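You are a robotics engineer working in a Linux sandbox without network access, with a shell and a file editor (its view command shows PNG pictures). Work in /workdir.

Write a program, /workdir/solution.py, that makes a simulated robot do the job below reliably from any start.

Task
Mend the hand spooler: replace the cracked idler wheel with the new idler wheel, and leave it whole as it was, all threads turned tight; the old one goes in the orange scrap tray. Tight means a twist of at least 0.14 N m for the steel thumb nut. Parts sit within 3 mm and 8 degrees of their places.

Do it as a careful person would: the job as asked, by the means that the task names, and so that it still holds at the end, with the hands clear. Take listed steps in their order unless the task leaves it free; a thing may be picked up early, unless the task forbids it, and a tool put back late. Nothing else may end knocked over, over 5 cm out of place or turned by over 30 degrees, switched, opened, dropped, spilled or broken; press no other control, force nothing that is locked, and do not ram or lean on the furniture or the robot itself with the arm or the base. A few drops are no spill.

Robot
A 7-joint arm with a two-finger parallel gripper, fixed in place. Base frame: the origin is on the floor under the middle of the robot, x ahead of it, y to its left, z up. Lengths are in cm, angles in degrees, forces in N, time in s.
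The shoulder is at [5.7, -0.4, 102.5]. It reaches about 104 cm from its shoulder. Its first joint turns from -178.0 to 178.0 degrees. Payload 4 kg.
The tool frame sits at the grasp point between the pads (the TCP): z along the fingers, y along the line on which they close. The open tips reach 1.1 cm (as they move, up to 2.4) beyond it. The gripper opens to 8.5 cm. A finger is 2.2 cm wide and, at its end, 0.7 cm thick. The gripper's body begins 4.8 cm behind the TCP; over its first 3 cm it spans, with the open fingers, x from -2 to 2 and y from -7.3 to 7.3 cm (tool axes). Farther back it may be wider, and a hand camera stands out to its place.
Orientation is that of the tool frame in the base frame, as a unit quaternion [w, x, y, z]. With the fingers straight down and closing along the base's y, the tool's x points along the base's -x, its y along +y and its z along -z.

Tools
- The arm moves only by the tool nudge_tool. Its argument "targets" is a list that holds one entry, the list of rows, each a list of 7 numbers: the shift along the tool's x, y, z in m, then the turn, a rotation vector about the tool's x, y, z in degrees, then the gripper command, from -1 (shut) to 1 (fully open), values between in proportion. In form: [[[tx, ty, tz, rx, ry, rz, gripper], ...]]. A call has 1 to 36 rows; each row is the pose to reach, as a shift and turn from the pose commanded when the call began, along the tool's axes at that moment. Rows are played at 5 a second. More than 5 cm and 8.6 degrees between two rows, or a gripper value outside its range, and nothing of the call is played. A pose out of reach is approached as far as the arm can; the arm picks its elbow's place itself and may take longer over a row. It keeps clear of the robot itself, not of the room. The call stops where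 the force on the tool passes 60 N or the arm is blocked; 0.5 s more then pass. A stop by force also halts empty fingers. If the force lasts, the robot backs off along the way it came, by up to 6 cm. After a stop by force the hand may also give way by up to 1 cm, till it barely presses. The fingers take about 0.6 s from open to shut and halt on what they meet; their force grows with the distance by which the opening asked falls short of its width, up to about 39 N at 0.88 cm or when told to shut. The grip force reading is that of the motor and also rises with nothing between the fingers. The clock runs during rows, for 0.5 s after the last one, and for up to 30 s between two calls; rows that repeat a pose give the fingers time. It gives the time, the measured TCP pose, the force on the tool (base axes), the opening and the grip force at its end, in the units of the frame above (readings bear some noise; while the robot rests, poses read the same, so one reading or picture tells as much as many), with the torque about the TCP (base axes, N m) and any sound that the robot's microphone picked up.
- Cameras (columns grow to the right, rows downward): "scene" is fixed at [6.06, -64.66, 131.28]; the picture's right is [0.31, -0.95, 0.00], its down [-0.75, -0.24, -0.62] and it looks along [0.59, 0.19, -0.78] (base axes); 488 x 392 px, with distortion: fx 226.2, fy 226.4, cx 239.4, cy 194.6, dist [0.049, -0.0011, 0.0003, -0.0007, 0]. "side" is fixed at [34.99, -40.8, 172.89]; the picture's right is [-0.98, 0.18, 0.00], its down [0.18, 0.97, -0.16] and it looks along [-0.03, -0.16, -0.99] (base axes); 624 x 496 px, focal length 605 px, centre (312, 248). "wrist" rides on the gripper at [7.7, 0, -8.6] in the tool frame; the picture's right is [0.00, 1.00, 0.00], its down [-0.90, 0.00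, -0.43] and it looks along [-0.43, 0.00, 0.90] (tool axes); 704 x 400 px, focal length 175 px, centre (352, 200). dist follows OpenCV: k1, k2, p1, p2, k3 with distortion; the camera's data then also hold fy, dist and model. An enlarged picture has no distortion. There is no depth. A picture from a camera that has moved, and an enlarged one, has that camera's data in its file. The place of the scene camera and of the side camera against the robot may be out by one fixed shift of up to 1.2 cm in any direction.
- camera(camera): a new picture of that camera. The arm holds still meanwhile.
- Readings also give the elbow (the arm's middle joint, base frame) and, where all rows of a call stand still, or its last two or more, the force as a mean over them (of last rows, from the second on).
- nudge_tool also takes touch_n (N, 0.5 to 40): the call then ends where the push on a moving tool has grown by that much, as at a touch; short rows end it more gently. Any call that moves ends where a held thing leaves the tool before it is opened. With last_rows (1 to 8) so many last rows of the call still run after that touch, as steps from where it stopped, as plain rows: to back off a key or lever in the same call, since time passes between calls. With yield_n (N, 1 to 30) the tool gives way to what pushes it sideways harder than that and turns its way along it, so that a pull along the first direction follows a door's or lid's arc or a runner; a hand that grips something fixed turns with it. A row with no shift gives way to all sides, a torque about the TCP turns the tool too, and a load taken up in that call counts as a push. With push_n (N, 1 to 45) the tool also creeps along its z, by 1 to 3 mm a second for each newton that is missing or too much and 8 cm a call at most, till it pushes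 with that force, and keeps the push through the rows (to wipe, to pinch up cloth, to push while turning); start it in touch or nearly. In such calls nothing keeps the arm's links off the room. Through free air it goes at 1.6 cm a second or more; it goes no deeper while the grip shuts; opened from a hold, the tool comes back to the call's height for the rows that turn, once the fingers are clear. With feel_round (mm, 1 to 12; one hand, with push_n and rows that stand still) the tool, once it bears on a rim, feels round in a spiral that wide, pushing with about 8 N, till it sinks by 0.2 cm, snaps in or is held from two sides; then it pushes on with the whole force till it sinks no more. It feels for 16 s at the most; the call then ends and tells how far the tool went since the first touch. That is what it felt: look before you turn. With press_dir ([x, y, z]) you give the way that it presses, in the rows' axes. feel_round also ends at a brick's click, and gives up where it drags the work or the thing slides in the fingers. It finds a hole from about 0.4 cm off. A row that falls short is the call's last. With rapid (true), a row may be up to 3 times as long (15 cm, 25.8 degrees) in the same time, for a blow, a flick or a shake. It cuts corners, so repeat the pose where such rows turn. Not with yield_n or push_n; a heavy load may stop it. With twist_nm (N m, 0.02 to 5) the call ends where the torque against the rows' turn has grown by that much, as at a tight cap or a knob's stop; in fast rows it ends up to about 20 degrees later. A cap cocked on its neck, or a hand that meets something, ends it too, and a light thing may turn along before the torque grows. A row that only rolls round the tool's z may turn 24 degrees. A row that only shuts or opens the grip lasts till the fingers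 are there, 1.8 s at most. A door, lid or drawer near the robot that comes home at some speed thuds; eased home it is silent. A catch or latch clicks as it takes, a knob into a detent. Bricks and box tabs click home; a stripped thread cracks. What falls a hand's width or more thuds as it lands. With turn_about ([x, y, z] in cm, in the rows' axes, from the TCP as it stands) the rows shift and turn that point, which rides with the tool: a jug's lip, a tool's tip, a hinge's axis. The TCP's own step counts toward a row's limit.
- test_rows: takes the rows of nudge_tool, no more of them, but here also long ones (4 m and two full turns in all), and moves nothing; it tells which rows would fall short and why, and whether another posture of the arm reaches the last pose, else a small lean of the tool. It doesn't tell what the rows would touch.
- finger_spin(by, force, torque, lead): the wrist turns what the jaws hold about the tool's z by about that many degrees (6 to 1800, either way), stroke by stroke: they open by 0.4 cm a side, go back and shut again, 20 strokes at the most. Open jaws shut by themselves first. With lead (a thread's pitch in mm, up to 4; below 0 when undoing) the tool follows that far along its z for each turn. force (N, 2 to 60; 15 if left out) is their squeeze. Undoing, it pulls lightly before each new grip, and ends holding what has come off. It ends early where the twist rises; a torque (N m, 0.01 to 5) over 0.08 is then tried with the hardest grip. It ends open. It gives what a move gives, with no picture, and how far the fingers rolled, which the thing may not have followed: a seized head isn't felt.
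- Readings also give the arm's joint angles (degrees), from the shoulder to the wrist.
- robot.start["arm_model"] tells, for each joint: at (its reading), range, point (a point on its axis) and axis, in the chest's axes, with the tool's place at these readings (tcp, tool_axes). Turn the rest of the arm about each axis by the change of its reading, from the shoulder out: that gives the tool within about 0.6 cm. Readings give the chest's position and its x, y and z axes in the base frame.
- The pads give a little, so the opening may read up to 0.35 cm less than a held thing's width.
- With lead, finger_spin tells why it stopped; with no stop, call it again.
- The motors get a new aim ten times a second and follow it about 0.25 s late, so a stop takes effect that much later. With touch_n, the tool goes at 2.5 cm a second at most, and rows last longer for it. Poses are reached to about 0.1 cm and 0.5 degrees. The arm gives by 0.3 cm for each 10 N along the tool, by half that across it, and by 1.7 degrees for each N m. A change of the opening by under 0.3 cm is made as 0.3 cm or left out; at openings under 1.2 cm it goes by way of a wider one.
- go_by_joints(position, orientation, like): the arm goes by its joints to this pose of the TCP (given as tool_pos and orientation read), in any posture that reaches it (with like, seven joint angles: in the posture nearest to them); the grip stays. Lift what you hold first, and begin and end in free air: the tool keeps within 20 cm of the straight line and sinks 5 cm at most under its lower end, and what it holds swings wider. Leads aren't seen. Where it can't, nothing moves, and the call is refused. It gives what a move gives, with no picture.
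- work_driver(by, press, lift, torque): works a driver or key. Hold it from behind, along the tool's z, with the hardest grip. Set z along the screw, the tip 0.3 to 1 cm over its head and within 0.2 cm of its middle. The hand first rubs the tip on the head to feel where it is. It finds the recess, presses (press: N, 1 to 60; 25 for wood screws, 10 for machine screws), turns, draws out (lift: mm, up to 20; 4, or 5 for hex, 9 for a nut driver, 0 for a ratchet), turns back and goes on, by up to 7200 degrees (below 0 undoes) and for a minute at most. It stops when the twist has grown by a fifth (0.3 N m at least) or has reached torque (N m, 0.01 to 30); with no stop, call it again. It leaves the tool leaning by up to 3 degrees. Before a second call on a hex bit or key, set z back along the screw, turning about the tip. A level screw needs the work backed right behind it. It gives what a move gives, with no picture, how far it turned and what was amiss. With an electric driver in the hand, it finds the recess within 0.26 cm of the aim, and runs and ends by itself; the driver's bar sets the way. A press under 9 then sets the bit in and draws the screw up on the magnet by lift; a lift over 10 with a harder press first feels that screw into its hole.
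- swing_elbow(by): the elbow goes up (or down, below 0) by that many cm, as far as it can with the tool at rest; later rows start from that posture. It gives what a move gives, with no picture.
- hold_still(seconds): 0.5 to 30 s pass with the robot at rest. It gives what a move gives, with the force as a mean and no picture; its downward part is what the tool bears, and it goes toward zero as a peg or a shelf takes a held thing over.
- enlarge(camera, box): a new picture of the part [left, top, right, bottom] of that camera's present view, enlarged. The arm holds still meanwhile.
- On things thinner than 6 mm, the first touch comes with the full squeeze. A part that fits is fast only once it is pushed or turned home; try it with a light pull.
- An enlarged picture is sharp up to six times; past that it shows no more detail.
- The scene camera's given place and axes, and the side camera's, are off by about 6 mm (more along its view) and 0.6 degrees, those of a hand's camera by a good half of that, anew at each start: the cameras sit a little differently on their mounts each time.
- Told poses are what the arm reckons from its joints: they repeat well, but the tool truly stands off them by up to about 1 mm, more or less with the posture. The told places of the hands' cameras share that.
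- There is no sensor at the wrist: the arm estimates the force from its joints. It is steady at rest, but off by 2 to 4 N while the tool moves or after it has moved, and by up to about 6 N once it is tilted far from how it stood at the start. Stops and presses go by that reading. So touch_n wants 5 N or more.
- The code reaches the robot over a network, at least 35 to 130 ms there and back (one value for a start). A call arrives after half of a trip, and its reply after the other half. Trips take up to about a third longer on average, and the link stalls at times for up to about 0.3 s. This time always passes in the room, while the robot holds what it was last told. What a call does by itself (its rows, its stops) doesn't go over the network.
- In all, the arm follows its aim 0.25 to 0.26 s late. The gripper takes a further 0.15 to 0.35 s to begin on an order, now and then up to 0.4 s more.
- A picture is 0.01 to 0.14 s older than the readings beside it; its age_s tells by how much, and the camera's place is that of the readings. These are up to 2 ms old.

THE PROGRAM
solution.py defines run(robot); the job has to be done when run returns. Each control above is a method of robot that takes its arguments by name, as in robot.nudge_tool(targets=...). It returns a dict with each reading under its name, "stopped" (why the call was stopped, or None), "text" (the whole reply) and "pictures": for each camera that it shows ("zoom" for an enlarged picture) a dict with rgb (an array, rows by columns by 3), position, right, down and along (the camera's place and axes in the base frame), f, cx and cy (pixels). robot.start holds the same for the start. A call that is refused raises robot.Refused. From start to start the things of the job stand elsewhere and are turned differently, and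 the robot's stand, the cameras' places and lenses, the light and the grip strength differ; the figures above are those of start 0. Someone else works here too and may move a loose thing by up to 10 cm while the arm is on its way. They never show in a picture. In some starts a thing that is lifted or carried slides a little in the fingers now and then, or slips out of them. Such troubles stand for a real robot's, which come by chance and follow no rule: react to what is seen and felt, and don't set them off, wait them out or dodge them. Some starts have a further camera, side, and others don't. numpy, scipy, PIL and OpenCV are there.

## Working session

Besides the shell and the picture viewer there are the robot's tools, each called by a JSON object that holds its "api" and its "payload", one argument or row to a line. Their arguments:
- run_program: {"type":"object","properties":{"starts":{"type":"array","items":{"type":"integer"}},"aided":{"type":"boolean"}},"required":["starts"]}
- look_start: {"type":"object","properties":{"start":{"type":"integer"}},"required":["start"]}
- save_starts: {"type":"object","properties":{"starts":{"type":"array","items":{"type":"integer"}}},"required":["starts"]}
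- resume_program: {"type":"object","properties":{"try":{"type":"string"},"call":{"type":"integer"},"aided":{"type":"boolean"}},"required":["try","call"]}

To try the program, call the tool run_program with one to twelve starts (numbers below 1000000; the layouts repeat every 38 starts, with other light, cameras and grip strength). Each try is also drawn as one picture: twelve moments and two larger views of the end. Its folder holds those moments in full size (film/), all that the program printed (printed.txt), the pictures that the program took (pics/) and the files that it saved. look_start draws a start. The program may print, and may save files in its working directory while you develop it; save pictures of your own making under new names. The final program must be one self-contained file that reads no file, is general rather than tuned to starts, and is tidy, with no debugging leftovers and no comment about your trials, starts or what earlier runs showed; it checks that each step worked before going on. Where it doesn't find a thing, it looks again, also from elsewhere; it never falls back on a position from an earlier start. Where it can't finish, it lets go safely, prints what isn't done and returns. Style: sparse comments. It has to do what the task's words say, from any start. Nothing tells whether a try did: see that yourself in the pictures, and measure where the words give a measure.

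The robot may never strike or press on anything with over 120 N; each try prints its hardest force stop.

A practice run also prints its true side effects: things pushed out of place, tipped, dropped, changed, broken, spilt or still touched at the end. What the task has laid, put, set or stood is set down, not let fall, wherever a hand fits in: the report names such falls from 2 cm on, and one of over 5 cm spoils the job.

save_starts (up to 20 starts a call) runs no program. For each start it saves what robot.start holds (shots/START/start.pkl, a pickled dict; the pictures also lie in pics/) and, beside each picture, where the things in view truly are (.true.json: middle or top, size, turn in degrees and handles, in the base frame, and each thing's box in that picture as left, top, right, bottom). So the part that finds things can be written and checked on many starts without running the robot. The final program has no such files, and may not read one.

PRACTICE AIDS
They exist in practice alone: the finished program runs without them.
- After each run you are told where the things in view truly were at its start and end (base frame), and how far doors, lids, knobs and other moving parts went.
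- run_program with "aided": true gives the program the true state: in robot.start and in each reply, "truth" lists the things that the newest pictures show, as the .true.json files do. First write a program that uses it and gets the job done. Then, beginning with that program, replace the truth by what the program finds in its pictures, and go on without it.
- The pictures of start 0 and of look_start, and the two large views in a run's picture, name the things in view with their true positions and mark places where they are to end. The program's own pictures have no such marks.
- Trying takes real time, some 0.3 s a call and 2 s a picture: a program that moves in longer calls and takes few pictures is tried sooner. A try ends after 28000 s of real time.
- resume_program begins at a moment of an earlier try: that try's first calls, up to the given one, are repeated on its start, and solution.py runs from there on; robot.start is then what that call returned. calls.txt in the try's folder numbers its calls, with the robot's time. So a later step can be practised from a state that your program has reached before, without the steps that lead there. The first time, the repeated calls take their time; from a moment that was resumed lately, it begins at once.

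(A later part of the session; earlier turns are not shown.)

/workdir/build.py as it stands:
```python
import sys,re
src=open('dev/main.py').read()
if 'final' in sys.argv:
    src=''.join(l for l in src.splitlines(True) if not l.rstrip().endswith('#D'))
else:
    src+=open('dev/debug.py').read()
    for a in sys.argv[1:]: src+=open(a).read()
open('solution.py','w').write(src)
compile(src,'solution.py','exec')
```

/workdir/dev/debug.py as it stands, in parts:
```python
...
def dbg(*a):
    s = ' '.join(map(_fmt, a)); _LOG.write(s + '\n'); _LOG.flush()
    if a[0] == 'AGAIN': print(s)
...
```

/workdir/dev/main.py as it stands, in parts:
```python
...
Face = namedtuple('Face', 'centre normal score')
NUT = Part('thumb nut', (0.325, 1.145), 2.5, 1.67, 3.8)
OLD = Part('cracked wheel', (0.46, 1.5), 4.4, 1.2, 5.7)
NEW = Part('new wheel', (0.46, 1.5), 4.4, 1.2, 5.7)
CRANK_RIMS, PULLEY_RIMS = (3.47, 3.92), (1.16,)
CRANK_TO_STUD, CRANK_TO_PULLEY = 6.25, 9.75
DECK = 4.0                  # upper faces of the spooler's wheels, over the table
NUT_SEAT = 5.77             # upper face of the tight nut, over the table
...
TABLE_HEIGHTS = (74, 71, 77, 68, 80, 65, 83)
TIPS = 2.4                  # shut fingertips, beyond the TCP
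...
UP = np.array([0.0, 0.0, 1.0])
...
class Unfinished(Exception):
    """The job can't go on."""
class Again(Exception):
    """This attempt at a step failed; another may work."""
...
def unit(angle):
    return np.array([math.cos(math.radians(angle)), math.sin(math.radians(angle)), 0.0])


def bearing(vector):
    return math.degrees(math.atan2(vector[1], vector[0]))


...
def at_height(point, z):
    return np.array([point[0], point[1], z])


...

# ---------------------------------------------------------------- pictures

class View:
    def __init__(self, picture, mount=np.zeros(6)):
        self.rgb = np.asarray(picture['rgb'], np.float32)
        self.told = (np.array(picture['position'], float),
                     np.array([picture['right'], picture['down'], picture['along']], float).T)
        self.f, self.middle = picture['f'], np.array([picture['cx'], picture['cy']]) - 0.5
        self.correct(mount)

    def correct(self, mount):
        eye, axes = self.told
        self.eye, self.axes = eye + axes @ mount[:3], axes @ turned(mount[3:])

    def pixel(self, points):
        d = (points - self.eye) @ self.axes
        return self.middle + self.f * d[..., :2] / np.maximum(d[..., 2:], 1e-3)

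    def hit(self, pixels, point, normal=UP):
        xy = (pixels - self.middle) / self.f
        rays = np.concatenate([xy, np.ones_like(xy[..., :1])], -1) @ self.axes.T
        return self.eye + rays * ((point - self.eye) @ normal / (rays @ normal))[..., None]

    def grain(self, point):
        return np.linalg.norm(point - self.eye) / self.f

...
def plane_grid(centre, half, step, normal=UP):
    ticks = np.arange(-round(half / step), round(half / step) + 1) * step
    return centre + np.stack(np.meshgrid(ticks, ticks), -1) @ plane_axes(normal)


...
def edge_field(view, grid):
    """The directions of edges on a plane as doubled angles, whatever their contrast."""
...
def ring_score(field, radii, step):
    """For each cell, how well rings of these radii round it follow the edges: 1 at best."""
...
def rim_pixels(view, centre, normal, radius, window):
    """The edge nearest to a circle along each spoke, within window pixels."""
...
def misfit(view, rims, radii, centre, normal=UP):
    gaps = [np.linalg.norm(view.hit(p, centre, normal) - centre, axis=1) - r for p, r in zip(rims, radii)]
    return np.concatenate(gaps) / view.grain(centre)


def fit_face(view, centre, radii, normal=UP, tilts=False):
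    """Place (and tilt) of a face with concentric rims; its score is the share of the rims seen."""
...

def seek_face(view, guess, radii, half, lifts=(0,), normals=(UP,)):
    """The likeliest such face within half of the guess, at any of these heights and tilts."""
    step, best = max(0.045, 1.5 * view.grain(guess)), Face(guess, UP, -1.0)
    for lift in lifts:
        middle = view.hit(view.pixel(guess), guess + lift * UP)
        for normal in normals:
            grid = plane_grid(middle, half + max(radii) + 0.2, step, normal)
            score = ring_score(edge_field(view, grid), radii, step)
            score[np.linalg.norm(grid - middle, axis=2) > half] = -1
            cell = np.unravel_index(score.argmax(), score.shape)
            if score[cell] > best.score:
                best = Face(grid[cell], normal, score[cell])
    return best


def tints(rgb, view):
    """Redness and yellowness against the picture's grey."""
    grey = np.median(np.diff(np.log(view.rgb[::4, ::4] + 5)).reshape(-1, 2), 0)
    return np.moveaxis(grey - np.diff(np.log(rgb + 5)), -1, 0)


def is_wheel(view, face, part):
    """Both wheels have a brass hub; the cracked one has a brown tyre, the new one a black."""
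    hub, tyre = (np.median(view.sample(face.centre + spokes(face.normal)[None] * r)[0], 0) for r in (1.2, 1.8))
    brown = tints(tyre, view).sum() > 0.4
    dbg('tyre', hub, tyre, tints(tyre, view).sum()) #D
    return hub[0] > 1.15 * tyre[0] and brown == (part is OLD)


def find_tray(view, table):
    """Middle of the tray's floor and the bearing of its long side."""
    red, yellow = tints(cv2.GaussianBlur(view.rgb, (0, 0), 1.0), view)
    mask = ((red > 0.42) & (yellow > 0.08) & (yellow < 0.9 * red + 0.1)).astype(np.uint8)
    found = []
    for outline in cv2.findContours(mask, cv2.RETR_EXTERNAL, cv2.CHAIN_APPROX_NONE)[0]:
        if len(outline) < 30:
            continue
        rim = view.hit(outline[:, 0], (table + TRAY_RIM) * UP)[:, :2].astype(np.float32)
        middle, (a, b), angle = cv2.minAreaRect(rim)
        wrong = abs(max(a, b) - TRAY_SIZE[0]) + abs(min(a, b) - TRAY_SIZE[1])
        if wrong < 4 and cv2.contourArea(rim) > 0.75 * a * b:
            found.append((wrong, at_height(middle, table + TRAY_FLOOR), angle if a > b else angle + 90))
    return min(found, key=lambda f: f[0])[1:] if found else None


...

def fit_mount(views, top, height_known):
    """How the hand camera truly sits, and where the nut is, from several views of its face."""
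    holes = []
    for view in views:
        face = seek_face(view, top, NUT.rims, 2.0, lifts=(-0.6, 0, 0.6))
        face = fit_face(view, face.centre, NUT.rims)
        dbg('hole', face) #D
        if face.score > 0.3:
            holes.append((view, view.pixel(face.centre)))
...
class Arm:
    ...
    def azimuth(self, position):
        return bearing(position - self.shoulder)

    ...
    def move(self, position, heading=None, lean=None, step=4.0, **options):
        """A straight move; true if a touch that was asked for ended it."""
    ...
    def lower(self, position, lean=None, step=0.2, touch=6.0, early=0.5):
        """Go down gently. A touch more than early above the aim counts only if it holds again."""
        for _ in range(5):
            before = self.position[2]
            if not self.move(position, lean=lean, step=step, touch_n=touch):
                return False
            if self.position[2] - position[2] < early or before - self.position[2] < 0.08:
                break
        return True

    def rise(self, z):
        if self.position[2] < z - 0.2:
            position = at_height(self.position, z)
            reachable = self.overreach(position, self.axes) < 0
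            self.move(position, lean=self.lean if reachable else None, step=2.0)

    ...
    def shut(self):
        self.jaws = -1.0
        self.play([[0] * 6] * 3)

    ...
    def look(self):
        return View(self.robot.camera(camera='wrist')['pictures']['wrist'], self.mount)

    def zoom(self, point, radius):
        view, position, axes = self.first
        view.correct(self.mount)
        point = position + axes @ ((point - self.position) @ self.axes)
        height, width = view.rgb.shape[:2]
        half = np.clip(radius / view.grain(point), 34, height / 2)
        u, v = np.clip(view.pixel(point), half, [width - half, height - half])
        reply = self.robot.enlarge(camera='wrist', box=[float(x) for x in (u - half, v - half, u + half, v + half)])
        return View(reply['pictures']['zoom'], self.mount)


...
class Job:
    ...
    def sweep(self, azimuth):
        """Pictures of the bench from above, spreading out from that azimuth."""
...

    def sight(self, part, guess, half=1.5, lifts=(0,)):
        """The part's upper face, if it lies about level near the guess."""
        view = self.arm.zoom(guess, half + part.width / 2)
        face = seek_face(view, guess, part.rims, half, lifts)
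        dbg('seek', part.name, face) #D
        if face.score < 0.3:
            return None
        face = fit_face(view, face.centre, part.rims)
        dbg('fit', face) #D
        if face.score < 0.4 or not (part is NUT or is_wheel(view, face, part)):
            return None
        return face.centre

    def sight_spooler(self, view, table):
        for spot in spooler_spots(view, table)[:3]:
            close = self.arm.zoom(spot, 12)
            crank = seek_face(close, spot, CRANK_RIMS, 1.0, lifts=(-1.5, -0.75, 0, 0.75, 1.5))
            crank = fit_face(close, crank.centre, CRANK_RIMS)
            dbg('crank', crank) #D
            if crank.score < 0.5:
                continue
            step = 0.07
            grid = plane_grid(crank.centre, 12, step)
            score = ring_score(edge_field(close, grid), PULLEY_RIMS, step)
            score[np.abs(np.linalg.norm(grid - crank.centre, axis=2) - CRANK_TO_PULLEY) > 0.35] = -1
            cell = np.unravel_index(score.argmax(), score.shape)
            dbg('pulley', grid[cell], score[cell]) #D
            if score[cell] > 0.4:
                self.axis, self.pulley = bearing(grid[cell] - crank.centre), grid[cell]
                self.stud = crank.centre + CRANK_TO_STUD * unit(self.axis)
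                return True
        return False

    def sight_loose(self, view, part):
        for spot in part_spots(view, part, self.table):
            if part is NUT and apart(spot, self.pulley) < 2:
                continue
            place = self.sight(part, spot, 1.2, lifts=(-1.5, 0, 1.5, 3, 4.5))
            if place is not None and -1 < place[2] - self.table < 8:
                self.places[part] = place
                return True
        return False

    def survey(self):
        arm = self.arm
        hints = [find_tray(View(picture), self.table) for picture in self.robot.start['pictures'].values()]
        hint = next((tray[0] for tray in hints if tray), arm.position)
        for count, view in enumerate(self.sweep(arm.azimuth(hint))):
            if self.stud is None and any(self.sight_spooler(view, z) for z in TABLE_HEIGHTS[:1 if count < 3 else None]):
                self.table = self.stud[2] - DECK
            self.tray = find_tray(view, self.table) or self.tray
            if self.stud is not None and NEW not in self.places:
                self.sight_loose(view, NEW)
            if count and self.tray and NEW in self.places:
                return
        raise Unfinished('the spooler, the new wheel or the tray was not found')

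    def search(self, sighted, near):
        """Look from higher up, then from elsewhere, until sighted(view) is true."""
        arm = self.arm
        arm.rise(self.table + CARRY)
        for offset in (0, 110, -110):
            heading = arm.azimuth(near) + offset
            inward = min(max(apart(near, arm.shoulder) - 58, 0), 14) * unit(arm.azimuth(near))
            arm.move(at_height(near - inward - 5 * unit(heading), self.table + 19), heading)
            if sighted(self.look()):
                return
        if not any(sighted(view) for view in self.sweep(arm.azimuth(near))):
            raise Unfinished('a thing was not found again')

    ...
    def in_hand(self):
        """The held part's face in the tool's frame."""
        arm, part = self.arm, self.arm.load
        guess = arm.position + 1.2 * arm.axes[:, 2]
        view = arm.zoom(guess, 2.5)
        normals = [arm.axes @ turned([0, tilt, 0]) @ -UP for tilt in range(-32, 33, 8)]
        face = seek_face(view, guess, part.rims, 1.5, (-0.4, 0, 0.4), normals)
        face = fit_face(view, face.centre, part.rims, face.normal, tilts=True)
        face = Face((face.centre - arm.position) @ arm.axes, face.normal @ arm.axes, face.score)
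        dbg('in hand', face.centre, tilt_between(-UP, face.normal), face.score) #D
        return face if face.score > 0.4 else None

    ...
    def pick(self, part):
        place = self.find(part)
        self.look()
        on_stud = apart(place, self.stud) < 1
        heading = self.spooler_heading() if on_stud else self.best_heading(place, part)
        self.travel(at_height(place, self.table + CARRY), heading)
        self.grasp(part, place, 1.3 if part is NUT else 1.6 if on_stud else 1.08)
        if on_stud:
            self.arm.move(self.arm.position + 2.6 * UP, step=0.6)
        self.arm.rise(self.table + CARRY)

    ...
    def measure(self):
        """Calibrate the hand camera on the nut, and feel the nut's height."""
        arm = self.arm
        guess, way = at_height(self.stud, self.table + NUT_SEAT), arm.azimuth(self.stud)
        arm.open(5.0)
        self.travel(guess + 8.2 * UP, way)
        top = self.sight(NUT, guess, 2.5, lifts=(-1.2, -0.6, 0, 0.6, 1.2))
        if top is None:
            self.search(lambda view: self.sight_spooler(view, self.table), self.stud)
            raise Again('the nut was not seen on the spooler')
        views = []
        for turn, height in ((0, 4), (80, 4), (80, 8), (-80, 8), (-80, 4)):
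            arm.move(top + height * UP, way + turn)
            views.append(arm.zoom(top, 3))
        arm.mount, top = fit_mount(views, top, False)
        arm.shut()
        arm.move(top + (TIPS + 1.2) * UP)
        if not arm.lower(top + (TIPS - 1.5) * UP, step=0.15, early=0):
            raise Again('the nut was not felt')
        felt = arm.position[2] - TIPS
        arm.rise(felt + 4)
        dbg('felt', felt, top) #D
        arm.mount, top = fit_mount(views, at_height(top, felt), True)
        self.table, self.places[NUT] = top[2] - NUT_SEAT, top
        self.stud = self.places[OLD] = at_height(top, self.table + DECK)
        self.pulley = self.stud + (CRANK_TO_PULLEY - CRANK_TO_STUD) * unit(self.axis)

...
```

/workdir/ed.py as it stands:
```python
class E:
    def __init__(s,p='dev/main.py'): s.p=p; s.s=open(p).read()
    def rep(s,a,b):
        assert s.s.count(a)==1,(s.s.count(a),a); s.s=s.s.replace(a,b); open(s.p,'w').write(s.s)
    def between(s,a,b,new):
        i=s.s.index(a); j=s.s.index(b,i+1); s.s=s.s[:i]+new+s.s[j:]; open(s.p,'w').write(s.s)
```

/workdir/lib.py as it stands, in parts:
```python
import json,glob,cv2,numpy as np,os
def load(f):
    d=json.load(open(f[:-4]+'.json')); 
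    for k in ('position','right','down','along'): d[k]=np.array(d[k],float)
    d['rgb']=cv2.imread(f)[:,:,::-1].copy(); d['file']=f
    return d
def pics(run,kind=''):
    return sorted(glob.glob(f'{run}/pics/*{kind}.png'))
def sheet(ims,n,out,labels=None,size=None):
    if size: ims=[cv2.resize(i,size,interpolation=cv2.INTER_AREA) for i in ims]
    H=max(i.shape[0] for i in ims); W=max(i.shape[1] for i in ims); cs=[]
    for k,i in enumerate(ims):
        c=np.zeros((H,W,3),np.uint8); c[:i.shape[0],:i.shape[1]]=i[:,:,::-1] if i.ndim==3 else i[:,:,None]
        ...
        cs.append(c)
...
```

```bash
cd /workdir; ls runs/013_start1; cut -c1-200 runs/013_start1/log.txt | head -150 | grep -v "^      " ; python3 -c "
from lib import *
fs=pics('runs/013_start1','zoom')[-3:]
sheet([load(f)['rgb'] for f in fs]+[cv2.imread('runs/013_start1/free1.png')],2,'v/a.png',None,(704,400))"
```

```text
calls.txt
film
film.png
free1.png
log.txt
pics
printed.txt
solution.py
== survey
crank <[ 15.06 -56.47  76.47] 0.0d q0.80>
pulley [  6.24 -61.37  76.47] 0.34
crank <[ 36.21 -40.88  75.84] 0.0d q0.40>
crank <[55.96  0.3  76.61] 0.0d q0.31>
crank <[ 14.78 -55.55  78.47] 0.0d q0.94>
pulley [  6.24 -60.1   78.47] 0.98
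seek new wheel <[ 11.99 -72.7   75.67] 0.0d q0.97>
fit <[ 12.05 -72.79  75.53] 0.0d q1.00>
tyre [138.04  95.99  23.39] [57.59 52.53 46.53] 0.04
== measure
seek thumb nut <[  9.49 -58.85  80.24] 0.0d q0.95>
fit <[  9.47 -58.53  79.54] 0.0d q1.00>
hole <[  9.45 -58.49  79.54] 0.0d q1.00>
hole <[ 10.08 -58.18  79.5 ] 0.0d q1.00>
hole <[ 10.13 -58.19  79.56] 0.0d q1.00>
hole <[  9.01 -57.98  79.59] 0.0d q0.88>
hole <[  9.05 -57.96  79.56] 0.0d q0.92>
mount [-0.18 -0.09  1.32 -0.24  0.13  0.1   0.13  0.55 -1.18] 1.13
felt 79.71 [  9.6  -57.98  78.36]
hole <[  9.58 -57.96  78.36] 0.0d q1.00>
hole <[ 10.07 -58.06  79.08] 0.0d q0.54>
hole <[  9.6  -57.98  78.37] 0.0d q1.00>
hole <[  9.58 -57.99  78.42] 0.0d q0.86>
hole <[  9.3  -58.08  78.89] 0.0d q0.70>
mount [-0.16  0.47  0.1  -0.3   0.06  0.06 -0.    0.   -0.  ] 5.09
== unscrew
seek thumb nut <[  9.6  -57.98  79.71] 0.0d q0.79>
fit <[  9.59 -57.98  79.76] 0.0d q0.89>
nut at [-0.01 -0.    1.82] 0.05
seek thumb nut <[  9.55 -57.94  79.76] 0.0d q0.81>
fit <[  9.56 -57.94  79.78] 0.0d q0.97>
nut at [-0.03  0.03  1.84] 0.07
seek thumb nut <[  9.52 -57.94  79.78] 0.0d q0.79>
fit <[  9.57 -57.94  79.87] 0.0d q0.94>
nut at [-0.03  0.03  1.93] 0.16
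seek thumb nut <[  9.52 -57.94  79.87] 0.0d q0.77>
fit <[  9.56 -57.93  79.97] 0.0d q0.96>
nut at [-0.03  0.05  2.03] 0.26
seek thumb nut <[  9.52 -57.98  79.97] 0.0d q0.80>
fit <[  9.56 -57.95  80.08] 0.0d q0.93>
nut at [-0.03  0.03  2.14] 0.37
seek thumb nut <[  9.52 -57.95  80.08] 0.0d q0.80>
fit <[  9.56 -57.94  80.17] 0.0d q0.96>
nut at [-0.03  0.04  2.23] 0.46
== put_nut_aside
free [ -3.4  -52.23  73.94] 6.50
heading 260 0.31
in hand [ 0.04 -0.08  1.23] [-0.23 -0.02  0.  ] 1.00
set down [0.01 0.01 0.02]
seek thumb nut <[ -3.54 -52.23  75.61] 0.0d q0.94>
fit <[ -3.52 -52.21  75.66] 0.0d q0.99>
== scrap_old_wheel
seek cracked wheel <[  9.63 -57.72  77.44] 0.0d q0.82>
fit <[  9.61 -57.92  77.84] 0.0d q0.93>
tyre [159.24 113.08  31.78] [117.18  82.98  52.12] 0.59
seek cracked wheel <[  9.61 -57.96  77.84] 0.0d q0.79>
fit <[  9.62 -57.96  77.88] 0.0d q0.81>
tyre [80.49 56.51 11.05] [100.75  72.67  46.3 ] 0.55
AGAIN the cracked wheel is no longer where it was
== scrap_old_wheel
seek cracked wheel <[  9.84 -57.81  77.34] 0.0d q0.85>
fit <[  9.61 -57.95  77.88] 0.0d q0.81>
tyre [93.55 66.17 13.91] [129.43  91.61  58.2 ] 0.59
seek cracked wheel <[  9.6  -58.02  78.14] 0.0d q0.91>
fit <[  9.56 -57.98  77.94] 0.0d q1.00>
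tyre [253.74 219.12  95.56] [127.64  89.79  56.36] 0.59
seek cracked wheel <[  9.59 -57.72  77.44] 0.0d q0.82>
fit <[  9.58 -57.92  77.84] 0.0d q0.90>
tyre [151.9  107.86  28.48] [104.12  73.43  45.28] 0.60
seek cracked wheel <[  9.63 -57.97  77.84] 0.0d q0.79>
fit <[  9.61 -57.97  77.89] 0.0d q0.76>
tyre [85.26 60.11 12.5 ] [108.55  78.22  49.95] 0.55
AGAIN the cracked wheel is no longer where it was
== scrap_old_wheel
seek cracked wheel <[  9.86 -57.82  77.34] 0.0d q0.86>
fit <[  9.66 -57.93  77.88] 0.0d q0.78>
tyre [79.08 56.01 10.6 ] [110.88  78.08  48.19] 0.61
seek cracked wheel <[  9.59 -57.98  78.14] 0.0d q0.92>
fit <[  9.58 -57.97  77.95] 0.0d q1.00>
tyre [253.81 220.95  97.34] [128.81  90.65  56.47] 0.60
seek cracked wheel <[  9.57 -57.71  77.45] 0.0d q0.82>
fit <[  9.59 -57.93  77.84] 0.0d q0.89>
tyre [153.21 109.08  29.2 ] [105.09  73.24  45.32] 0.61
seek cracked wheel <[  9.64 -57.97  77.84] 0.0d q0.78>
fit <[  9.61 -57.95  77.89] 0.0d q0.78>
tyre [80.1  56.08 10.72] [101.89  72.36  47.09] 0.54
AGAIN the cracked wheel is no longer where it was
== scrap_old_wheel
```

View /workdir/v/a.png

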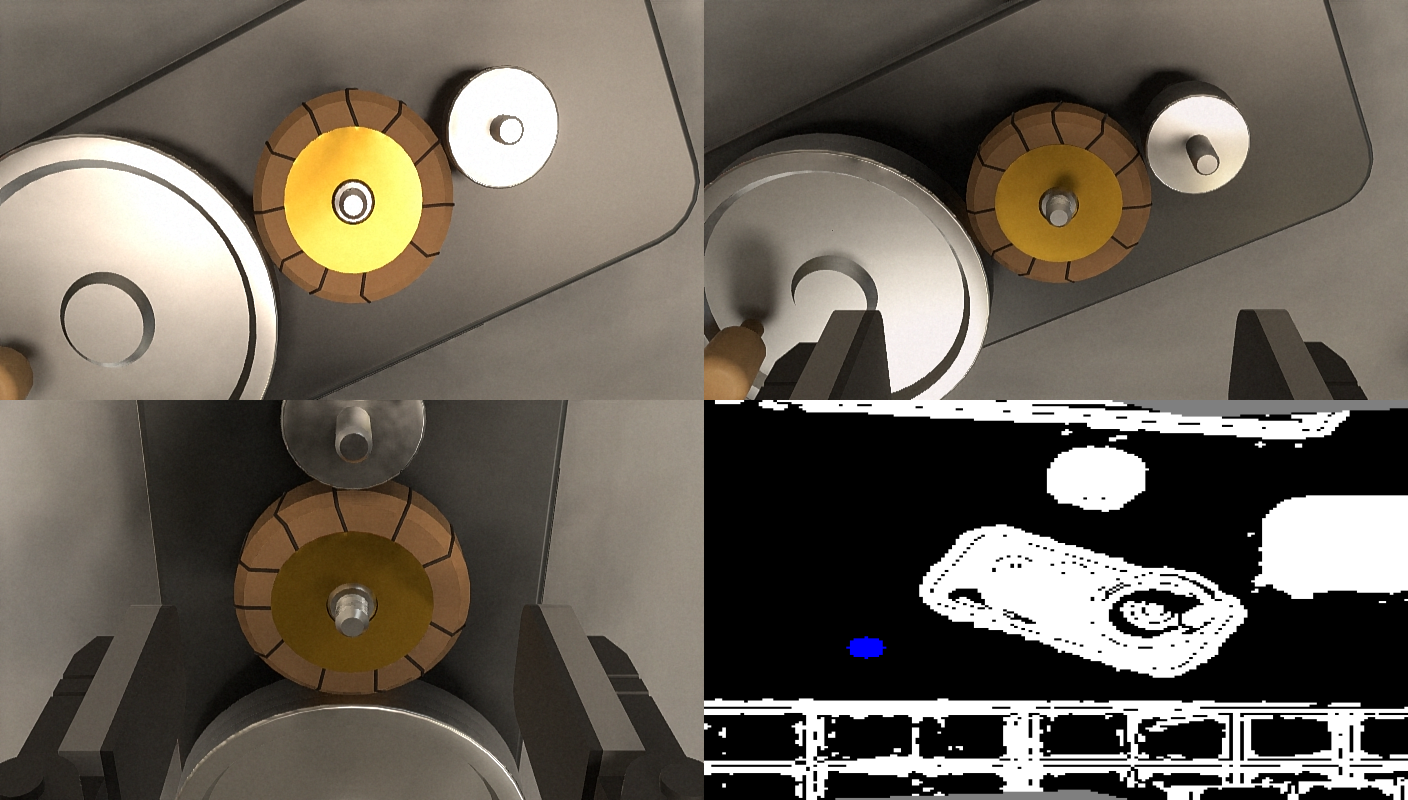

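```bash
cd /workdir && python3 - <<'EOF'
from ed import E
e=E()
e.rep('''    brown = tints(tyre, view).sum() > 0.4
    dbg('tyre', hub, tyre, tints(tyre, view).sum()) #D
    return hub[0] > 1.15 * tyre[0] and brown == (part is OLD)
''','''    brass = tints(hub, view).sum() > 0.5 or hub[0] > max(230, 1.5 * tyre[0])
    dbg('tyre', hub, tyre, tints(hub, view).sum(), tints(tyre, view).sum()) #D
    return brass and (tints(tyre, view).sum() > 0.32) == (part is OLD)
''')
e.between('def fit_mount(','# ------','''def fit_mount(sightings, top):
    """How the hand camera truly sits, and where the nut is, from views of its face at a known height."""
    views = [view for view, _ in sightings]
    holes = [view.pixel(centre) for view, centre in sightings]
    spread = np.r_[[0.5] * 3, [0.35] * 3]

    def nut(x):
        for view in views:
            view.correct(x[:6])
        return at_height(x[6:], top[2])

    def by_holes(x):
        centre = nut(x)
        return np.concatenate([x[:6] / spread] + [(v.hit(h, centre) - centre)[:2] / 0.015 for v, h in zip(views, holes)])

    def by_rims(x):
        centre = nut(x)
        return np.concatenate([x[:6] / spread] * 25 + [misfit(v, r, NUT.rims, centre) / 0.6 for v, r in zip(views, rims)])

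    x = least_squares(by_holes, np.r_[np.zeros(6), top[:2]], loss='soft_l1').x
    for window in (4, 3):
        rims = [[rim_pixels(view, nut(x), UP, r, window) for r in NUT.rims] for view in views]
        x = least_squares(by_rims, x, loss='cauchy').x
    dbg('mount', x, np.abs(by_holes(x)[6:]).max()) #D
    if np.median(np.abs(by_holes(x)[6:])) > 3:
        raise Again('the views of the nut disagree')
    return x[:6], nut(x)


''')
e.between('        views = []\n        for turn, height','        self.table, self.places[NUT]','''        sightings = []
        for turn, height in ((0, 4), (80, 4), (80, 8), (-80, 8), (-80, 4)):
            arm.move(top + height * UP, way + turn)
            view = arm.zoom(top, 3)
            face = fit_face(view, seek_face(view, top, NUT.rims, 2.0, lifts=(-0.5, 0, 0.5)).centre, NUT.rims)
            dbg('hole', face) #D
            if face.score > 0.4:
                sightings.append((view, face.centre))
        if len(sightings) < 4:
            raise Again('the nut was not seen from all sides')
        top = np.mean([centre for _, centre in sightings], 0)
        arm.shut()
        arm.move(top + (TIPS + 1.3) * UP)
        if not arm.lower(top + (TIPS - 1.5) * UP, step=0.15, early=0):
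            raise Again('the nut was not felt')
        felt = arm.position[2] - TIPS
        arm.rise(felt + 3.6)
        dbg('felt', felt, top) #D
        arm.mount, top = fit_mount(sightings, at_height(top, felt))
''')
e.between('            step = 0.07\n','    def sight_loose','''            grid = plane_grid(crank.centre, 12.5, 0.08)
            score = ring_score(edge_field(close, grid), PULLEY_RIMS, 0.08)
            span = np.linalg.norm(grid - crank.centre, axis=2)
            score[np.abs(span - CRANK_TO_PULLEY) > 0.7] = -1
            cell = np.unravel_index(score.argmax(), score.shape)
            dbg('pulley', grid[cell], score[cell], span[cell]) #D
            if score[cell] > 0.4:
                crank, self.pulley = (close.eye + (point - close.eye) * CRANK_TO_PULLEY / span[cell]
                                      for point in (crank.centre, grid[cell]))
                self.axis = bearing(self.pulley - crank)
                self.stud = crank + CRANK_TO_STUD * unit(self.axis)
                return True
        return False

''')
e.between('        for count, view in enumerate(self.sweep','    def search','''        for count, view in enumerate(self.sweep(arm.azimuth(hint))):
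            for table in TABLE_HEIGHTS[:1 if count < 3 else None]:
                if NUT not in self.places and self.sight_spooler(view, table):
                    top = self.stud + (NUT_SEAT - DECK) * UP
                    if self.sight(NUT, top, 0.5) is not None:
                        self.table, self.places[NUT] = self.stud[2] - DECK, top
            self.tray = find_tray(view, self.table) or self.tray
            if NUT in self.places and NEW not in self.places:
                self.sight_loose(view, NEW)
            if count and self.tray and NEW in self.places:
                return
        raise Unfinished('the spooler, the new wheel or the tray was not found')

''')
EOF
python3 build.py
```

```text
(no output)
```

{"api": "run_program", "payload": {
  "starts": [1,2]
}}

```text
start 1: the program ran to its end; ended at 369 s after 142 calls; force stops 0; side effects: none; picture: runs/014_start1/film.png
truly, at the start (base frame, cm): hand spooler middle [11.2, -57.1, 76.4], turned -152.0 degrees; new idler wheel middle [12.3, -72.2, 74.6], turned 48.0 degrees; steel thumb nut middle [9.6, -58.0, 78.9], turned -152.0 degrees; cracked idler wheel middle [9.6, -58.0, 77.4], turned -152.0 degrees; tray top [30.0, -63.7, 74.4], turned 180.0 degrees; crank wheel middle [15.3, -55.0, 77.4], turned to 0.0 degrees (shut 0.0, open 360.0); bobbin pulley middle [6.5, -59.6, 77.5], turned to 0.0 degrees (shut 0.0, open 360.0); orange scrap tray middle [30.0, -63.7, 75.0], turned 180.0 degrees
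truly, at the end (base frame, cm): hand spooler middle [11.2, -57.1, 76.4], turned -152.0 degrees; new idler wheel middle [12.3, -72.2, 74.6], turned 48.0 degrees; steel thumb nut middle [-5.3, -55.1, 74.8], turned -137.0 degrees; cracked idler wheel middle [29.9, -63.7, 75.0], turned -91.0 degrees; tray top [29.9, -63.7, 74.4], turned -180.0 degrees; crank wheel middle [15.2, -55.0, 77.4], turned to -0.0 degrees (shut 0.0, open 360.0); orange scrap tray middle [29.9, -63.7, 75.0], turned -180.0 degrees; bobbin pulley middle [6.5, -59.6, 77.5], turned to 0.0 degrees (shut 0.0, open 360.0); hand spooler leaflet middle [7.2, -89.3, 87.3], turned -175.0 degrees
truly, parts that move: crank wheel turns from 0 (shut) to 360 (open) degrees: 0 at the start, 0 to 0 on the way, -0 at the end; bobbin pulley turns from 0 (shut) to 360 (open) degrees: 0 at the start, 0 to 0 on the way, 0 at the end
Stopped: the cracked wheel was not found. Not done: putting the cracked wheel in the tray, fitting the new wheel, putting the nut back on, tightening the nut.

start 2: the program ran to its end; ended at 435 s after 179 calls; force stops 0; side effects: none; picture: runs/014_start2/film.png
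truly, at the start (base frame, cm): hand spooler middle [50.4, -29.4, 76.4], turned -152.0 degrees; new idler wheel middle [41.6, -46.9, 74.6], turned -128.0 degrees; steel thumb nut middle [48.8, -30.2, 78.9], turned -152.0 degrees; cracked idler wheel middle [48.8, -30.2, 77.4], turned -152.0 degrees; tray top [62.7, -13.2, 74.4], turned -135.0 degrees; bobbin pulley middle [45.8, -31.8, 77.5], turned to 0.0 degrees (shut 0.0, open 360.0); crank wheel middle [54.5, -27.2, 77.4], turned to 0.0 degrees (shut 0.0, open 360.0); lace spire middle [14.6, -48.6, 78.9], turned -135.0 degrees; orange scrap tray middle [62.7, -13.2, 75.0], turned -135.0 degrees; lace roof middle [24.9, -58.1, 77.3], turned -45.0 degrees
truly, at the end (base frame, cm): hand spooler middle [50.4, -29.4, 76.4], turned -152.0 degrees; new idler wheel middle [41.6, -46.9, 74.6], turned -128.0 degrees; steel thumb nut middle [46.3, -18.2, 74.8], turned -126.0 degrees; cracked idler wheel middle [62.9, -13.2, 75.0], turned 135.0 degrees; tray top [62.8, -13.2, 74.4], turned -135.0 degrees; crank wheel middle [54.5, -27.2, 77.4], turned to -0.0 degrees (shut 0.0, open 360.0); bobbin pulley middle [45.8, -31.8, 77.5], turned to 0.0 degrees (shut 0.0, open 360.0); orange scrap tray middle [62.8, -13.2, 75.0], turned -135.0 degrees
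truly, parts that move: bobbin pulley turns from 0 (shut) to 360 (open) degrees: 0 at the start, 0 to 0 on the way, 0 at the end; crank wheel turns from 0 (shut) to 360 (open) degrees: 0 at the start, 0 to 0 on the way, -0 at the end
AGAIN the nut was not felt
Stopped: the cracked wheel was not found. Not done: putting the cracked wheel in the tray, fitting the new wheel, putting the nut back on, tightening the nut.
```

```bash
cd /workdir; cut -c1-200 runs/014_start2/log.txt | sed -n '/== measure/,/== unscrew/p' | head -48; for s in 1 2; do cut -c1-200 runs/014_start$s/log.txt | sed -n '/== scrap/,$p' | head -44 | tail -22; done
```

```text
== measure
      t12.0 [ 34.91 -21.43 103.62] h-36.7 l21.8 j3 8 j7 -2 w5.03 F[-0.1, -0.4, 0.1]    
      t14.1 [ 48.67 -30.48  88.58] h-35.6 l0.1 j3 6 j7 4 w5.03 F[-1.1, -0.1, 0.3]    
seek thumb nut <[ 49.19 -30.82  81.01] 0.0d q0.84>
fit <[ 49.35 -30.95  81.44] 0.0d q0.56>
      t15.5 [ 49.42 -30.95  85.5 ] h-35.6 l0.1 j3 6 j7 4 w5.03 F[0.8, -0.3, 0.3]    
hole <[ 48.95 -30.61  80.35] 0.0d q0.95>
      t19.0 [ 49.3  -30.95  85.47] h44.7 l0.4 j3 -14 j7 71 w5.03 F[-0.9, -0.5, 0.0]    
hole <[ 49.3  -30.12  80.4 ] 0.0d q1.00>
      t20.2 [ 49.37 -30.9   89.43] h44.2 l0.1 j3 -15 j7 72 w5.03 F[0.6, -0.9, -0.6]    
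hole <[ 49.31 -30.14  80.42] 0.0d q1.00>
      t25.9 [ 49.36 -30.95  89.38] h-115.6 l0.3 j3 26 j7 -66 w5.03 F[-0.2, -0.8, 0.9]    
hole <[ 48.25 -30.94  81.68] 0.0d q0.59>
      t27.2 [ 49.27 -30.96  85.44] h-115.5 l0.2 j3 25 j7 -64 w5.03 F[-0.3, -0.3, 0.4]    
hole <[ 48.26 -31.    81.36] 0.0d q0.60>
      t29.3 [ 49.28 -30.96  85.47] h-115.5 l0.1 j3 25 j7 -64 w0.0 F[-0.3, -0.2, 0.4]    
      t30.5 [ 48.85 -30.56  84.59] h-115.5 l0.1 j3 25 j7 -64 w0.0 F[0.2, -1.0, 0.4]    
      t35.0 [ 48.89 -30.55  82.08] h-115.5 l0.0 j3 24 j7 -63 w0.0 F[-1.1, -0.7, 1.2] {'touch_n': 6.0} stopped in row 19: the force on the tool changed by as much   
      t36.2 [ 48.89 -30.56  82.08] h-115.5 l0.3 j3 24 j7 -63 w0.0 F[-1.2, -0.8, 5.5] {'touch_n': 6.0}   
AGAIN the nut was not felt
== measure
      t38.2 [ 48.88 -30.54  82.12] h-115.5 l0.1 j3 24 j7 -63 w4.95 F[-0.2, -0.6, 0.5]    
      t39.6 [ 48.79 -30.55  85.57] h-115.5 l0.1 j3 26 j7 -64 w4.95 F[-0.5, -1.3, -0.5]    
      t43.0 [ 48.61 -30.6   88.66] h-35.6 l0.1 j3 6 j7 3 w4.95 F[-0.2, -0.8, -0.3]    
seek thumb nut <[ 49.19 -30.82  81.01] 0.0d q0.85>
fit <[ 49.33 -30.92  81.43] 0.0d q0.53>
      t44.3 [ 49.35 -30.82  85.4 ] h-35.6 l0.1 j3 5 j7 3 w4.95 F[-0.5, -1.1, 0.8]    
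hole <[ 48.98 -30.62  80.38] 0.0d q0.96>
      t47.7 [ 49.31 -30.96  85.44] h44.5 l0.1 j3 -16 j7 70 w4.95 F[-0.6, -1.0, 0.4]    
hole <[ 49.3  -30.13  80.39] 0.0d q1.00>
      t49.0 [ 49.35 -30.89  89.41] h44.4 l0.1 j3 -16 j7 71 w4.95 F[-0.2, -0.5, -0.9]    
hole <[ 49.3  -30.15  80.46] 0.0d q1.00>
      t54.7 [ 49.31 -30.94  89.43] h-116.0 l0.2 j3 26 j7 -66 w4.95 F[-0.7, -0.7, 0.3]    
hole <[ 48.41 -30.36  80.41] 0.0d q0.92>
      t56.0 [ 49.31 -30.95  85.39] h-115.4 l0.0 j3 24 j7 -65 w4.95 F[-0.3, -0.3, -0.4]    
hole <[ 48.25 -30.99  81.36] 0.0d q0.62>
      t58.0 [ 49.31 -30.95  85.42] h-115.4 l0.0 j3 24 j7 -65 w0.0 F[-0.3, -0.3, -0.3]    
      t59.2 [ 48.9  -30.42  84.31] h-115.4 l0.0 j3 24 j7 -64 w0.0 F[-0.7, -1.0, 1.1]    
      t63.6 [ 48.87 -30.47  82.09] h-115.4 l0.0 j3 24 j7 -64 w0.0 F[-0.3, -2.4, 0.6] {'touch_n': 6.0} stopped in row 19: the force on the tool changed by as much   
      t64.9 [ 48.87 -30.47  82.09] h-115.4 l0.0 j3 24 j7 -64 w0.0 F[-0.1, -2.6, 0.5] {'touch_n': 6.0} stopped in row 4: the force on the tool changed by as much a  
      t66.1 [ 48.85 -30.44  83.27] h-115.4 l0.0 j3 24 j7 -64 w0.0 F[-1.1, -0.7, 0.3]    
felt 79.69 [ 48.85 -30.45  80.6 ]
mount [ -0.17   0.19   0.74   0.57  -0.4   -0.08  48.84 -30.19] 3.99
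== unscrew
      t315.3 [ 30.03 -63.68  79.04] h-90.2 l0.2 j3 18 j7 -13 w4.39 F[1.0, -2.0, -2.0]    
in hand [ 0.   -0.07  0.56] [ 0.12  0.12 -0.  ] 1.00
      t317.1 [ 30.   -63.66  77.42] h-90.2 l0.5 j3 18 j7 -13 w4.39 F[1.1, -2.5, -2.0]    
      t319.4 [ 30.   -63.72  76.57] h-90.2 l0.3 j3 18 j7 -13 w4.39 F[0.9, -2.5, -0.5] {'touch_n': 6.0} stopped in row 9: the force on the tool changed by as much a  
      t320.8 [ 29.99 -63.68  76.56] h-90.2 l0.1 j3 18 j7 -13 w4.39 F[1.0, -2.3, -0.2] {'touch_n': 6.0} stopped in row 4: the force on the tool changed by as much a  
set down [ 0.03 -0.01  0.44]
      t322.1 [ 29.89 -63.7   76.57] h-90.2 l0.1 j3 18 j7 -13 w5.36 F[1.1, -2.8, -0.9]    
      t323.5 [ 29.95 -63.69  79.55] h-90.2 l0.3 j3 18 j7 -13 w5.36 F[0.5, -1.7, -1.7]    
      t325.1 [ 29.95 -63.72  85.3 ] h-90.2 l0.1 j3 19 j7 -14 w5.36 F[0.4, -1.7, -2.8]    
      t326.2 [ 30.03 -63.68  86.21] h-90.2 l0.2 j3 19 j7 -14 w5.36 F[0.1, -1.1, -1.8]    
seek cracked wheel <[ 29.89 -63.53  75.06] 0.0d q0.92>
fit <[ 29.92 -63.69  75.47] 0.0d q1.00>
tyre [166.68 118.4   32.96] [125.76  89.38  56.45] 0.76 0.01
      t328.3 [ 24.64 -49.55  92.92] h-69.2 l0.1 j3 15 j7 8 w5.36 F[0.9, -0.5, -1.3]    
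seek cracked wheel <[ 12.31 -72.21  75.16] 0.0d q0.95>
fit <[ 12.32 -72.15  75.22] 0.0d q1.00>
tyre [144.19  99.64  25.05] [65.38 59.38 52.94] 1.45 0.04
seek cracked wheel <[ 29.97 -63.79  75.16] 0.0d q0.88>
fit <[ 29.94 -63.7   75.46] 0.0d q1.00>
tyre [164.92 117.09  31.14] [150.43 106.91  66.93] 0.54 -0.24
seek cracked wheel <[  2.76 -60.2   73.66] 0.0d q0.47>
fit <[  0.57 -60.56  71.23] 0.0d q0.56>
      t347.2 [ 64.46 -18.15  85.23] h119.7 l0.1 j3 -30 j7 122 w4.41 F[-1.2, 0.5, 0.0]    
tray [ 61.98 -13.87  75.04] (array([ 62.8 , -13.27,  74.32]), 44.87177276611328)
heading 134.87 10.46
      t349.0 [ 62.75 -13.3   85.27] h134.8 l0.0 j3 -33 j7 129 w4.41 F[-0.6, -2.1, -0.1]    
      t350.5 [ 62.85 -13.22  78.96] h134.8 l0.0 j3 -31 j7 128 w4.41 F[-0.1, -0.6, 0.7]    
in hand [ 0.05 -0.02  0.54] [ 0.31 -0.09  0.  ] 0.78
      t352.0 [ 62.75 -13.31  77.4 ] h134.8 l0.0 j3 -31 j7 127 w4.41 F[0.1, -1.3, 0.7]    
      t354.2 [ 62.95 -13.28  76.55] h134.8 l0.0 j3 -30 j7 127 w4.41 F[0.1, -1.5, 1.4] {'touch_n': 6.0} stopped in row 8: the force on the tool changed by as much a  
      t355.5 [ 62.89 -13.29  76.54] h134.8 l0.0 j3 -30 j7 127 w4.41 F[-0.1, -1.4, 2.0] {'touch_n': 6.0} stopped in row 4: the force on the tool changed by as much a  
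set down [ 0.03 -0.    0.48]
      t357.0 [ 62.91 -13.29  76.54] h134.8 l0.0 j3 -30 j7 127 w5.34 F[0.3, -1.5, 1.7]    
      t358.3 [ 62.9  -13.28  79.52] h134.8 l0.0 j3 -31 j7 128 w5.34 F[-0.9, -0.4, -1.1]    
      t359.9 [ 62.85 -13.3   85.25] h134.8 l0.0 j3 -33 j7 130 w5.34 F[0.2, -0.7, 0.2]    
      t361.1 [ 62.79 -13.3   86.22] h134.8 l0.0 j3 -33 j7 130 w5.34 F[-0.3, -0.6, -1.0]    
seek cracked wheel <[ 62.99 -13.31  75.02] 0.0d q0.90>
fit <[ 62.9  -13.23  75.34] 0.0d q1.00>
tyre [64.51 47.9  10.46] [70.13 53.62 36.14] 0.87 -0.03
      t366.6 [ 57.6  -12.08  92.91] h-13.1 l0.1 j3 2 j7 1 w5.34 F[-1.3, -1.0, -0.7]    
seek cracked wheel <[ 41.55 -46.59  75.12] 0.0d q0.98>
fit <[ 41.32 -46.97  74.84] 0.0d q1.00>
tyre [98.25 75.52 29.29] [54.65 54.31 55.15] 1.15 0.04
seek cracked wheel <[ 62.83 -13.24  75.12] 0.0d q0.86>
```

```bash
cd /workdir && python3 - <<'EOF'
from ed import E
e=E()
e.rep('''    def __init__(self, picture, mount=np.zeros(6)):
        self.rgb = np.asarray(picture['rgb'], np.float32)
''','''    def __init__(self, picture, mount=np.zeros(6), grey=None):
        self.rgb = np.asarray(picture['rgb'], np.float32)
        self.grey = np.median(np.diff(np.log(self.rgb + 5)).reshape(-1, 2), 0) if grey is None else grey
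''')
e.rep('''    def grain(self, point):''','''    def tints(self, rgb):
        """Redness and yellowness against the room's grey."""
        return np.moveaxis(self.grey - np.diff(np.log(rgb + 5)), -1, 0)

    def grain(self, point):''')
e.between('def seek_face(','def is_wheel','''def find_face(view, guess, radii, half, lifts=(0,), normals=(UP,)):
    """The best such face within half of the guess, sought at these heights and tilts."""
    step, seeds = max(0.045, 1.5 * view.grain(guess)), []
    for lift in lifts:
        middle = view.hit(view.pixel(guess), guess + lift * UP)
        for normal in normals:
            grid = plane_grid(middle, half + max(radii) + 0.2, step, normal)
            score = ring_score(edge_field(view, grid), radii, step)
            score[np.linalg.norm(grid - middle, axis=2) > half] = -1
            cell = np.unravel_index(score.argmax(), score.shape)
            seeds.append(Face(grid[cell], normal, score[cell]))
    seeds = sorted((seed for seed in seeds if seed.score > 0.3), key=lambda seed: -seed.score)[:5]
    faces = [fit_face(view, seed.centre, radii, seed.normal, len(normals) > 1) for seed in seeds]
    dbg('   face', radii[-1], *[f'{s.score:.2f}>{f.score:.2f}@{f.centre[2]:.2f}' for s, f in zip(seeds, faces)]) #D
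    return max(faces, key=lambda face: face.score, default=Face(guess, UP, 0.0))


''')
e.rep('''    brass = tints(hub, view).sum() > 0.5 or hub[0] > max(230, 1.5 * tyre[0])
    dbg('tyre', hub, tyre, tints(hub, view).sum(), tints(tyre, view).sum()) #D
    return brass and (tints(tyre, view).sum() > 0.32) == (part is OLD)
''','''    brass = view.tints(hub).sum() > 0.5 or hub[0] > max(230, 1.5 * tyre[0])
    dbg('tyre', hub, tyre, view.tints(hub).sum(), view.tints(tyre).sum()) #D
    return brass and (view.tints(tyre).sum() > 0.32) == (part is OLD)
''')
e.rep("tints(cv2.GaussianBlur(view.rgb, (0, 0), 1.0), view)","view.tints(cv2.GaussianBlur(view.rgb, (0, 0), 1.0))")
e.rep("['pictures']['wrist'], self.mount)","['pictures']['wrist'], self.mount, self.first[0].grey)")
e.rep("['pictures']['zoom'], self.mount)","['pictures']['zoom'], self.mount, view.grey)")
e.between("        face = seek_face(view, guess, part.rims, half, lifts)","        if face.score < 0.4 or not","""        face = find_face(view, guess, part.rims, half, lifts)
        dbg('sight', part.name, face) #D
""")
e.rep("def sight(self, part, guess, half=1.5, lifts=(0,)):","def sight(self, part, guess, half=1.5, lifts=(-0.3, 0, 0.3)):")
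e.rep("""            crank = seek_face(close, spot, CRANK_RIMS, 1.0, lifts=(-1.5, -0.75, 0, 0.75, 1.5))
            crank = fit_face(close, crank.centre, CRANK_RIMS)
""","""            crank = find_face(close, spot, CRANK_RIMS, 1.0, lifts=(-1.5, -0.75, 0, 0.75, 1.5))
""")
e.rep("""        face = seek_face(view, guess, part.rims, 1.5, (-0.4, 0, 0.4), normals)
        face = fit_face(view, face.centre, part.rims, face.normal, tilts=True)
""","""        face = find_face(view, guess, part.rims, 1.5, (-0.4, 0, 0.4), normals)
""")
e.rep("face = fit_face(view, seek_face(view, top, NUT.rims, 2.0, lifts=(-0.5, 0, 0.5)).centre, NUT.rims)","face = find_face(view, top, NUT.rims, 2.0, lifts=(-1, -0.5, 0, 0.5, 1))")
e.rep("top + (TIPS - 1.5) * UP, step=0.15, early=0","top + (TIPS - 2.2) * UP, step=0.15, early=0")
e.rep("1.6 if on_stud","1.35 if on_stud")
e.rep('''            if not self.move(position, lean=lean, step=step, touch_n=touch):
                return False
''','''            if not self.move(position, lean=lean, step=step, touch_n=touch):
                return self.position[2] - position[2] > 0.17
''')
EOF
python3 build.py
```

```text
(no output)
```

{"api": "run_program", "payload": {
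  "starts": [1,2]
}}

```text
start 1: the program ran to its end; ended at 598 s after 167 calls; force stops 0; side effects: none; picture: runs/015_start1/film.png
truly, at the start (base frame, cm): hand spooler middle [11.2, -57.1, 76.4], turned -152.0 degrees; new idler wheel middle [12.3, -72.2, 74.6], turned 48.0 degrees; steel thumb nut middle [9.6, -58.0, 78.9], turned -152.0 degrees; cracked idler wheel middle [9.6, -58.0, 77.4], turned -152.0 degrees; tray top [30.0, -63.7, 74.4], turned 180.0 degrees; crank wheel middle [15.3, -55.0, 77.4], turned to 0.0 degrees (shut 0.0, open 360.0); bobbin pulley middle [6.5, -59.6, 77.5], turned to 0.0 degrees (shut 0.0, open 360.0); orange scrap tray middle [30.0, -63.7, 75.0], turned 180.0 degrees
truly, at the end (base frame, cm): hand spooler middle [11.2, -57.2, 76.4], turned -152.0 degrees; new idler wheel middle [9.6, -58.0, 77.4], turned -179.0 degrees; steel thumb nut middle [9.6, -58.0, 78.9], turned 67.0 degrees; cracked idler wheel middle [30.1, -63.7, 75.0], turned -94.0 degrees; tray top [30.0, -63.7, 74.4], turned -180.0 degrees; bobbin pulley middle [6.6, -59.7, 77.5], turned to 0.0 degrees (shut 0.0, open 360.0); crank wheel middle [15.3, -55.0, 77.4], turned to -0.0 degrees (shut 0.0, open 360.0); orange scrap tray middle [30.0, -63.7, 75.0], turned -180.0 degrees; hand spooler leaflet middle [7.2, -89.3, 87.3], turned -175.0 degrees; lace spire middle [-29.0, -54.7, 78.9], turned 180.0 degrees; lace roof middle [-28.5, -68.7, 77.3], turned -90.0 degrees
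truly, parts that move: crank wheel turns from 0 (shut) to 360 (open) degrees: 0 at the start, 0 to 0 on the way, -0 at the end; bobbin pulley turns from 0 (shut) to 360 (open) degrees: 0 at the start, 0 to 0 on the way, 0 at the end
AGAIN the new wheel slipped out of the fingers
The spooler is mended.

start 2: the program ran to its end; ended at 604 s after 162 calls; force stops 0; side effects: none; picture: runs/015_start2/film.png
truly, at the start (base frame, cm): hand spooler middle [50.4, -29.4, 76.4], turned -152.0 degrees; new idler wheel middle [41.6, -46.9, 74.6], turned -128.0 degrees; steel thumb nut middle [48.8, -30.2, 78.9], turned -152.0 degrees; cracked idler wheel middle [48.8, -30.2, 77.4], turned -152.0 degrees; tray top [62.7, -13.2, 74.4], turned -135.0 degrees; bobbin pulley middle [45.8, -31.8, 77.5], turned to 0.0 degrees (shut 0.0, open 360.0); crank wheel middle [54.5, -27.2, 77.4], turned to 0.0 degrees (shut 0.0, open 360.0); lace spire middle [14.6, -48.6, 78.9], turned -135.0 degrees; orange scrap tray middle [62.7, -13.2, 75.0], turned -135.0 degrees; lace roof middle [24.9, -58.1, 77.3], turned -45.0 degrees
truly, at the end (base frame, cm): hand spooler middle [50.4, -29.4, 76.4], turned -152.0 degrees; new idler wheel middle [48.8, -30.2, 77.4], turned -20.0 degrees; steel thumb nut middle [48.8, -30.2, 78.9], turned -111.0 degrees; cracked idler wheel middle [62.9, -13.2, 75.0], turned 135.0 degrees; tray top [62.7, -13.2, 74.4], turned -135.0 degrees; bobbin pulley middle [45.7, -31.8, 77.5], turned to 0.0 degrees (shut 0.0, open 360.0); crank wheel middle [54.5, -27.3, 77.4], turned to -0.0 degrees (shut 0.0, open 360.0); orange scrap tray middle [62.7, -13.2, 75.0], turned -135.0 degrees; hand spooler leaflet middle [77.2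, -46.1, 87.3], turned -150.0 degrees; lace roof middle [24.9, -58.1, 77.3], turned -45.0 degrees; lace spire middle [14.6, -48.6, 78.9], turned -135.0 degrees
truly, parts that move: bobbin pulley turns from 0 (shut) to 360 (open) degrees: 0 at the start, 0 to 0 on the way, 0 at the end; crank wheel turns from 0 (shut) to 360 (open) degrees: 0 at the start, 0 to 0 on the way, -0 at the end
The spooler is mended.
```

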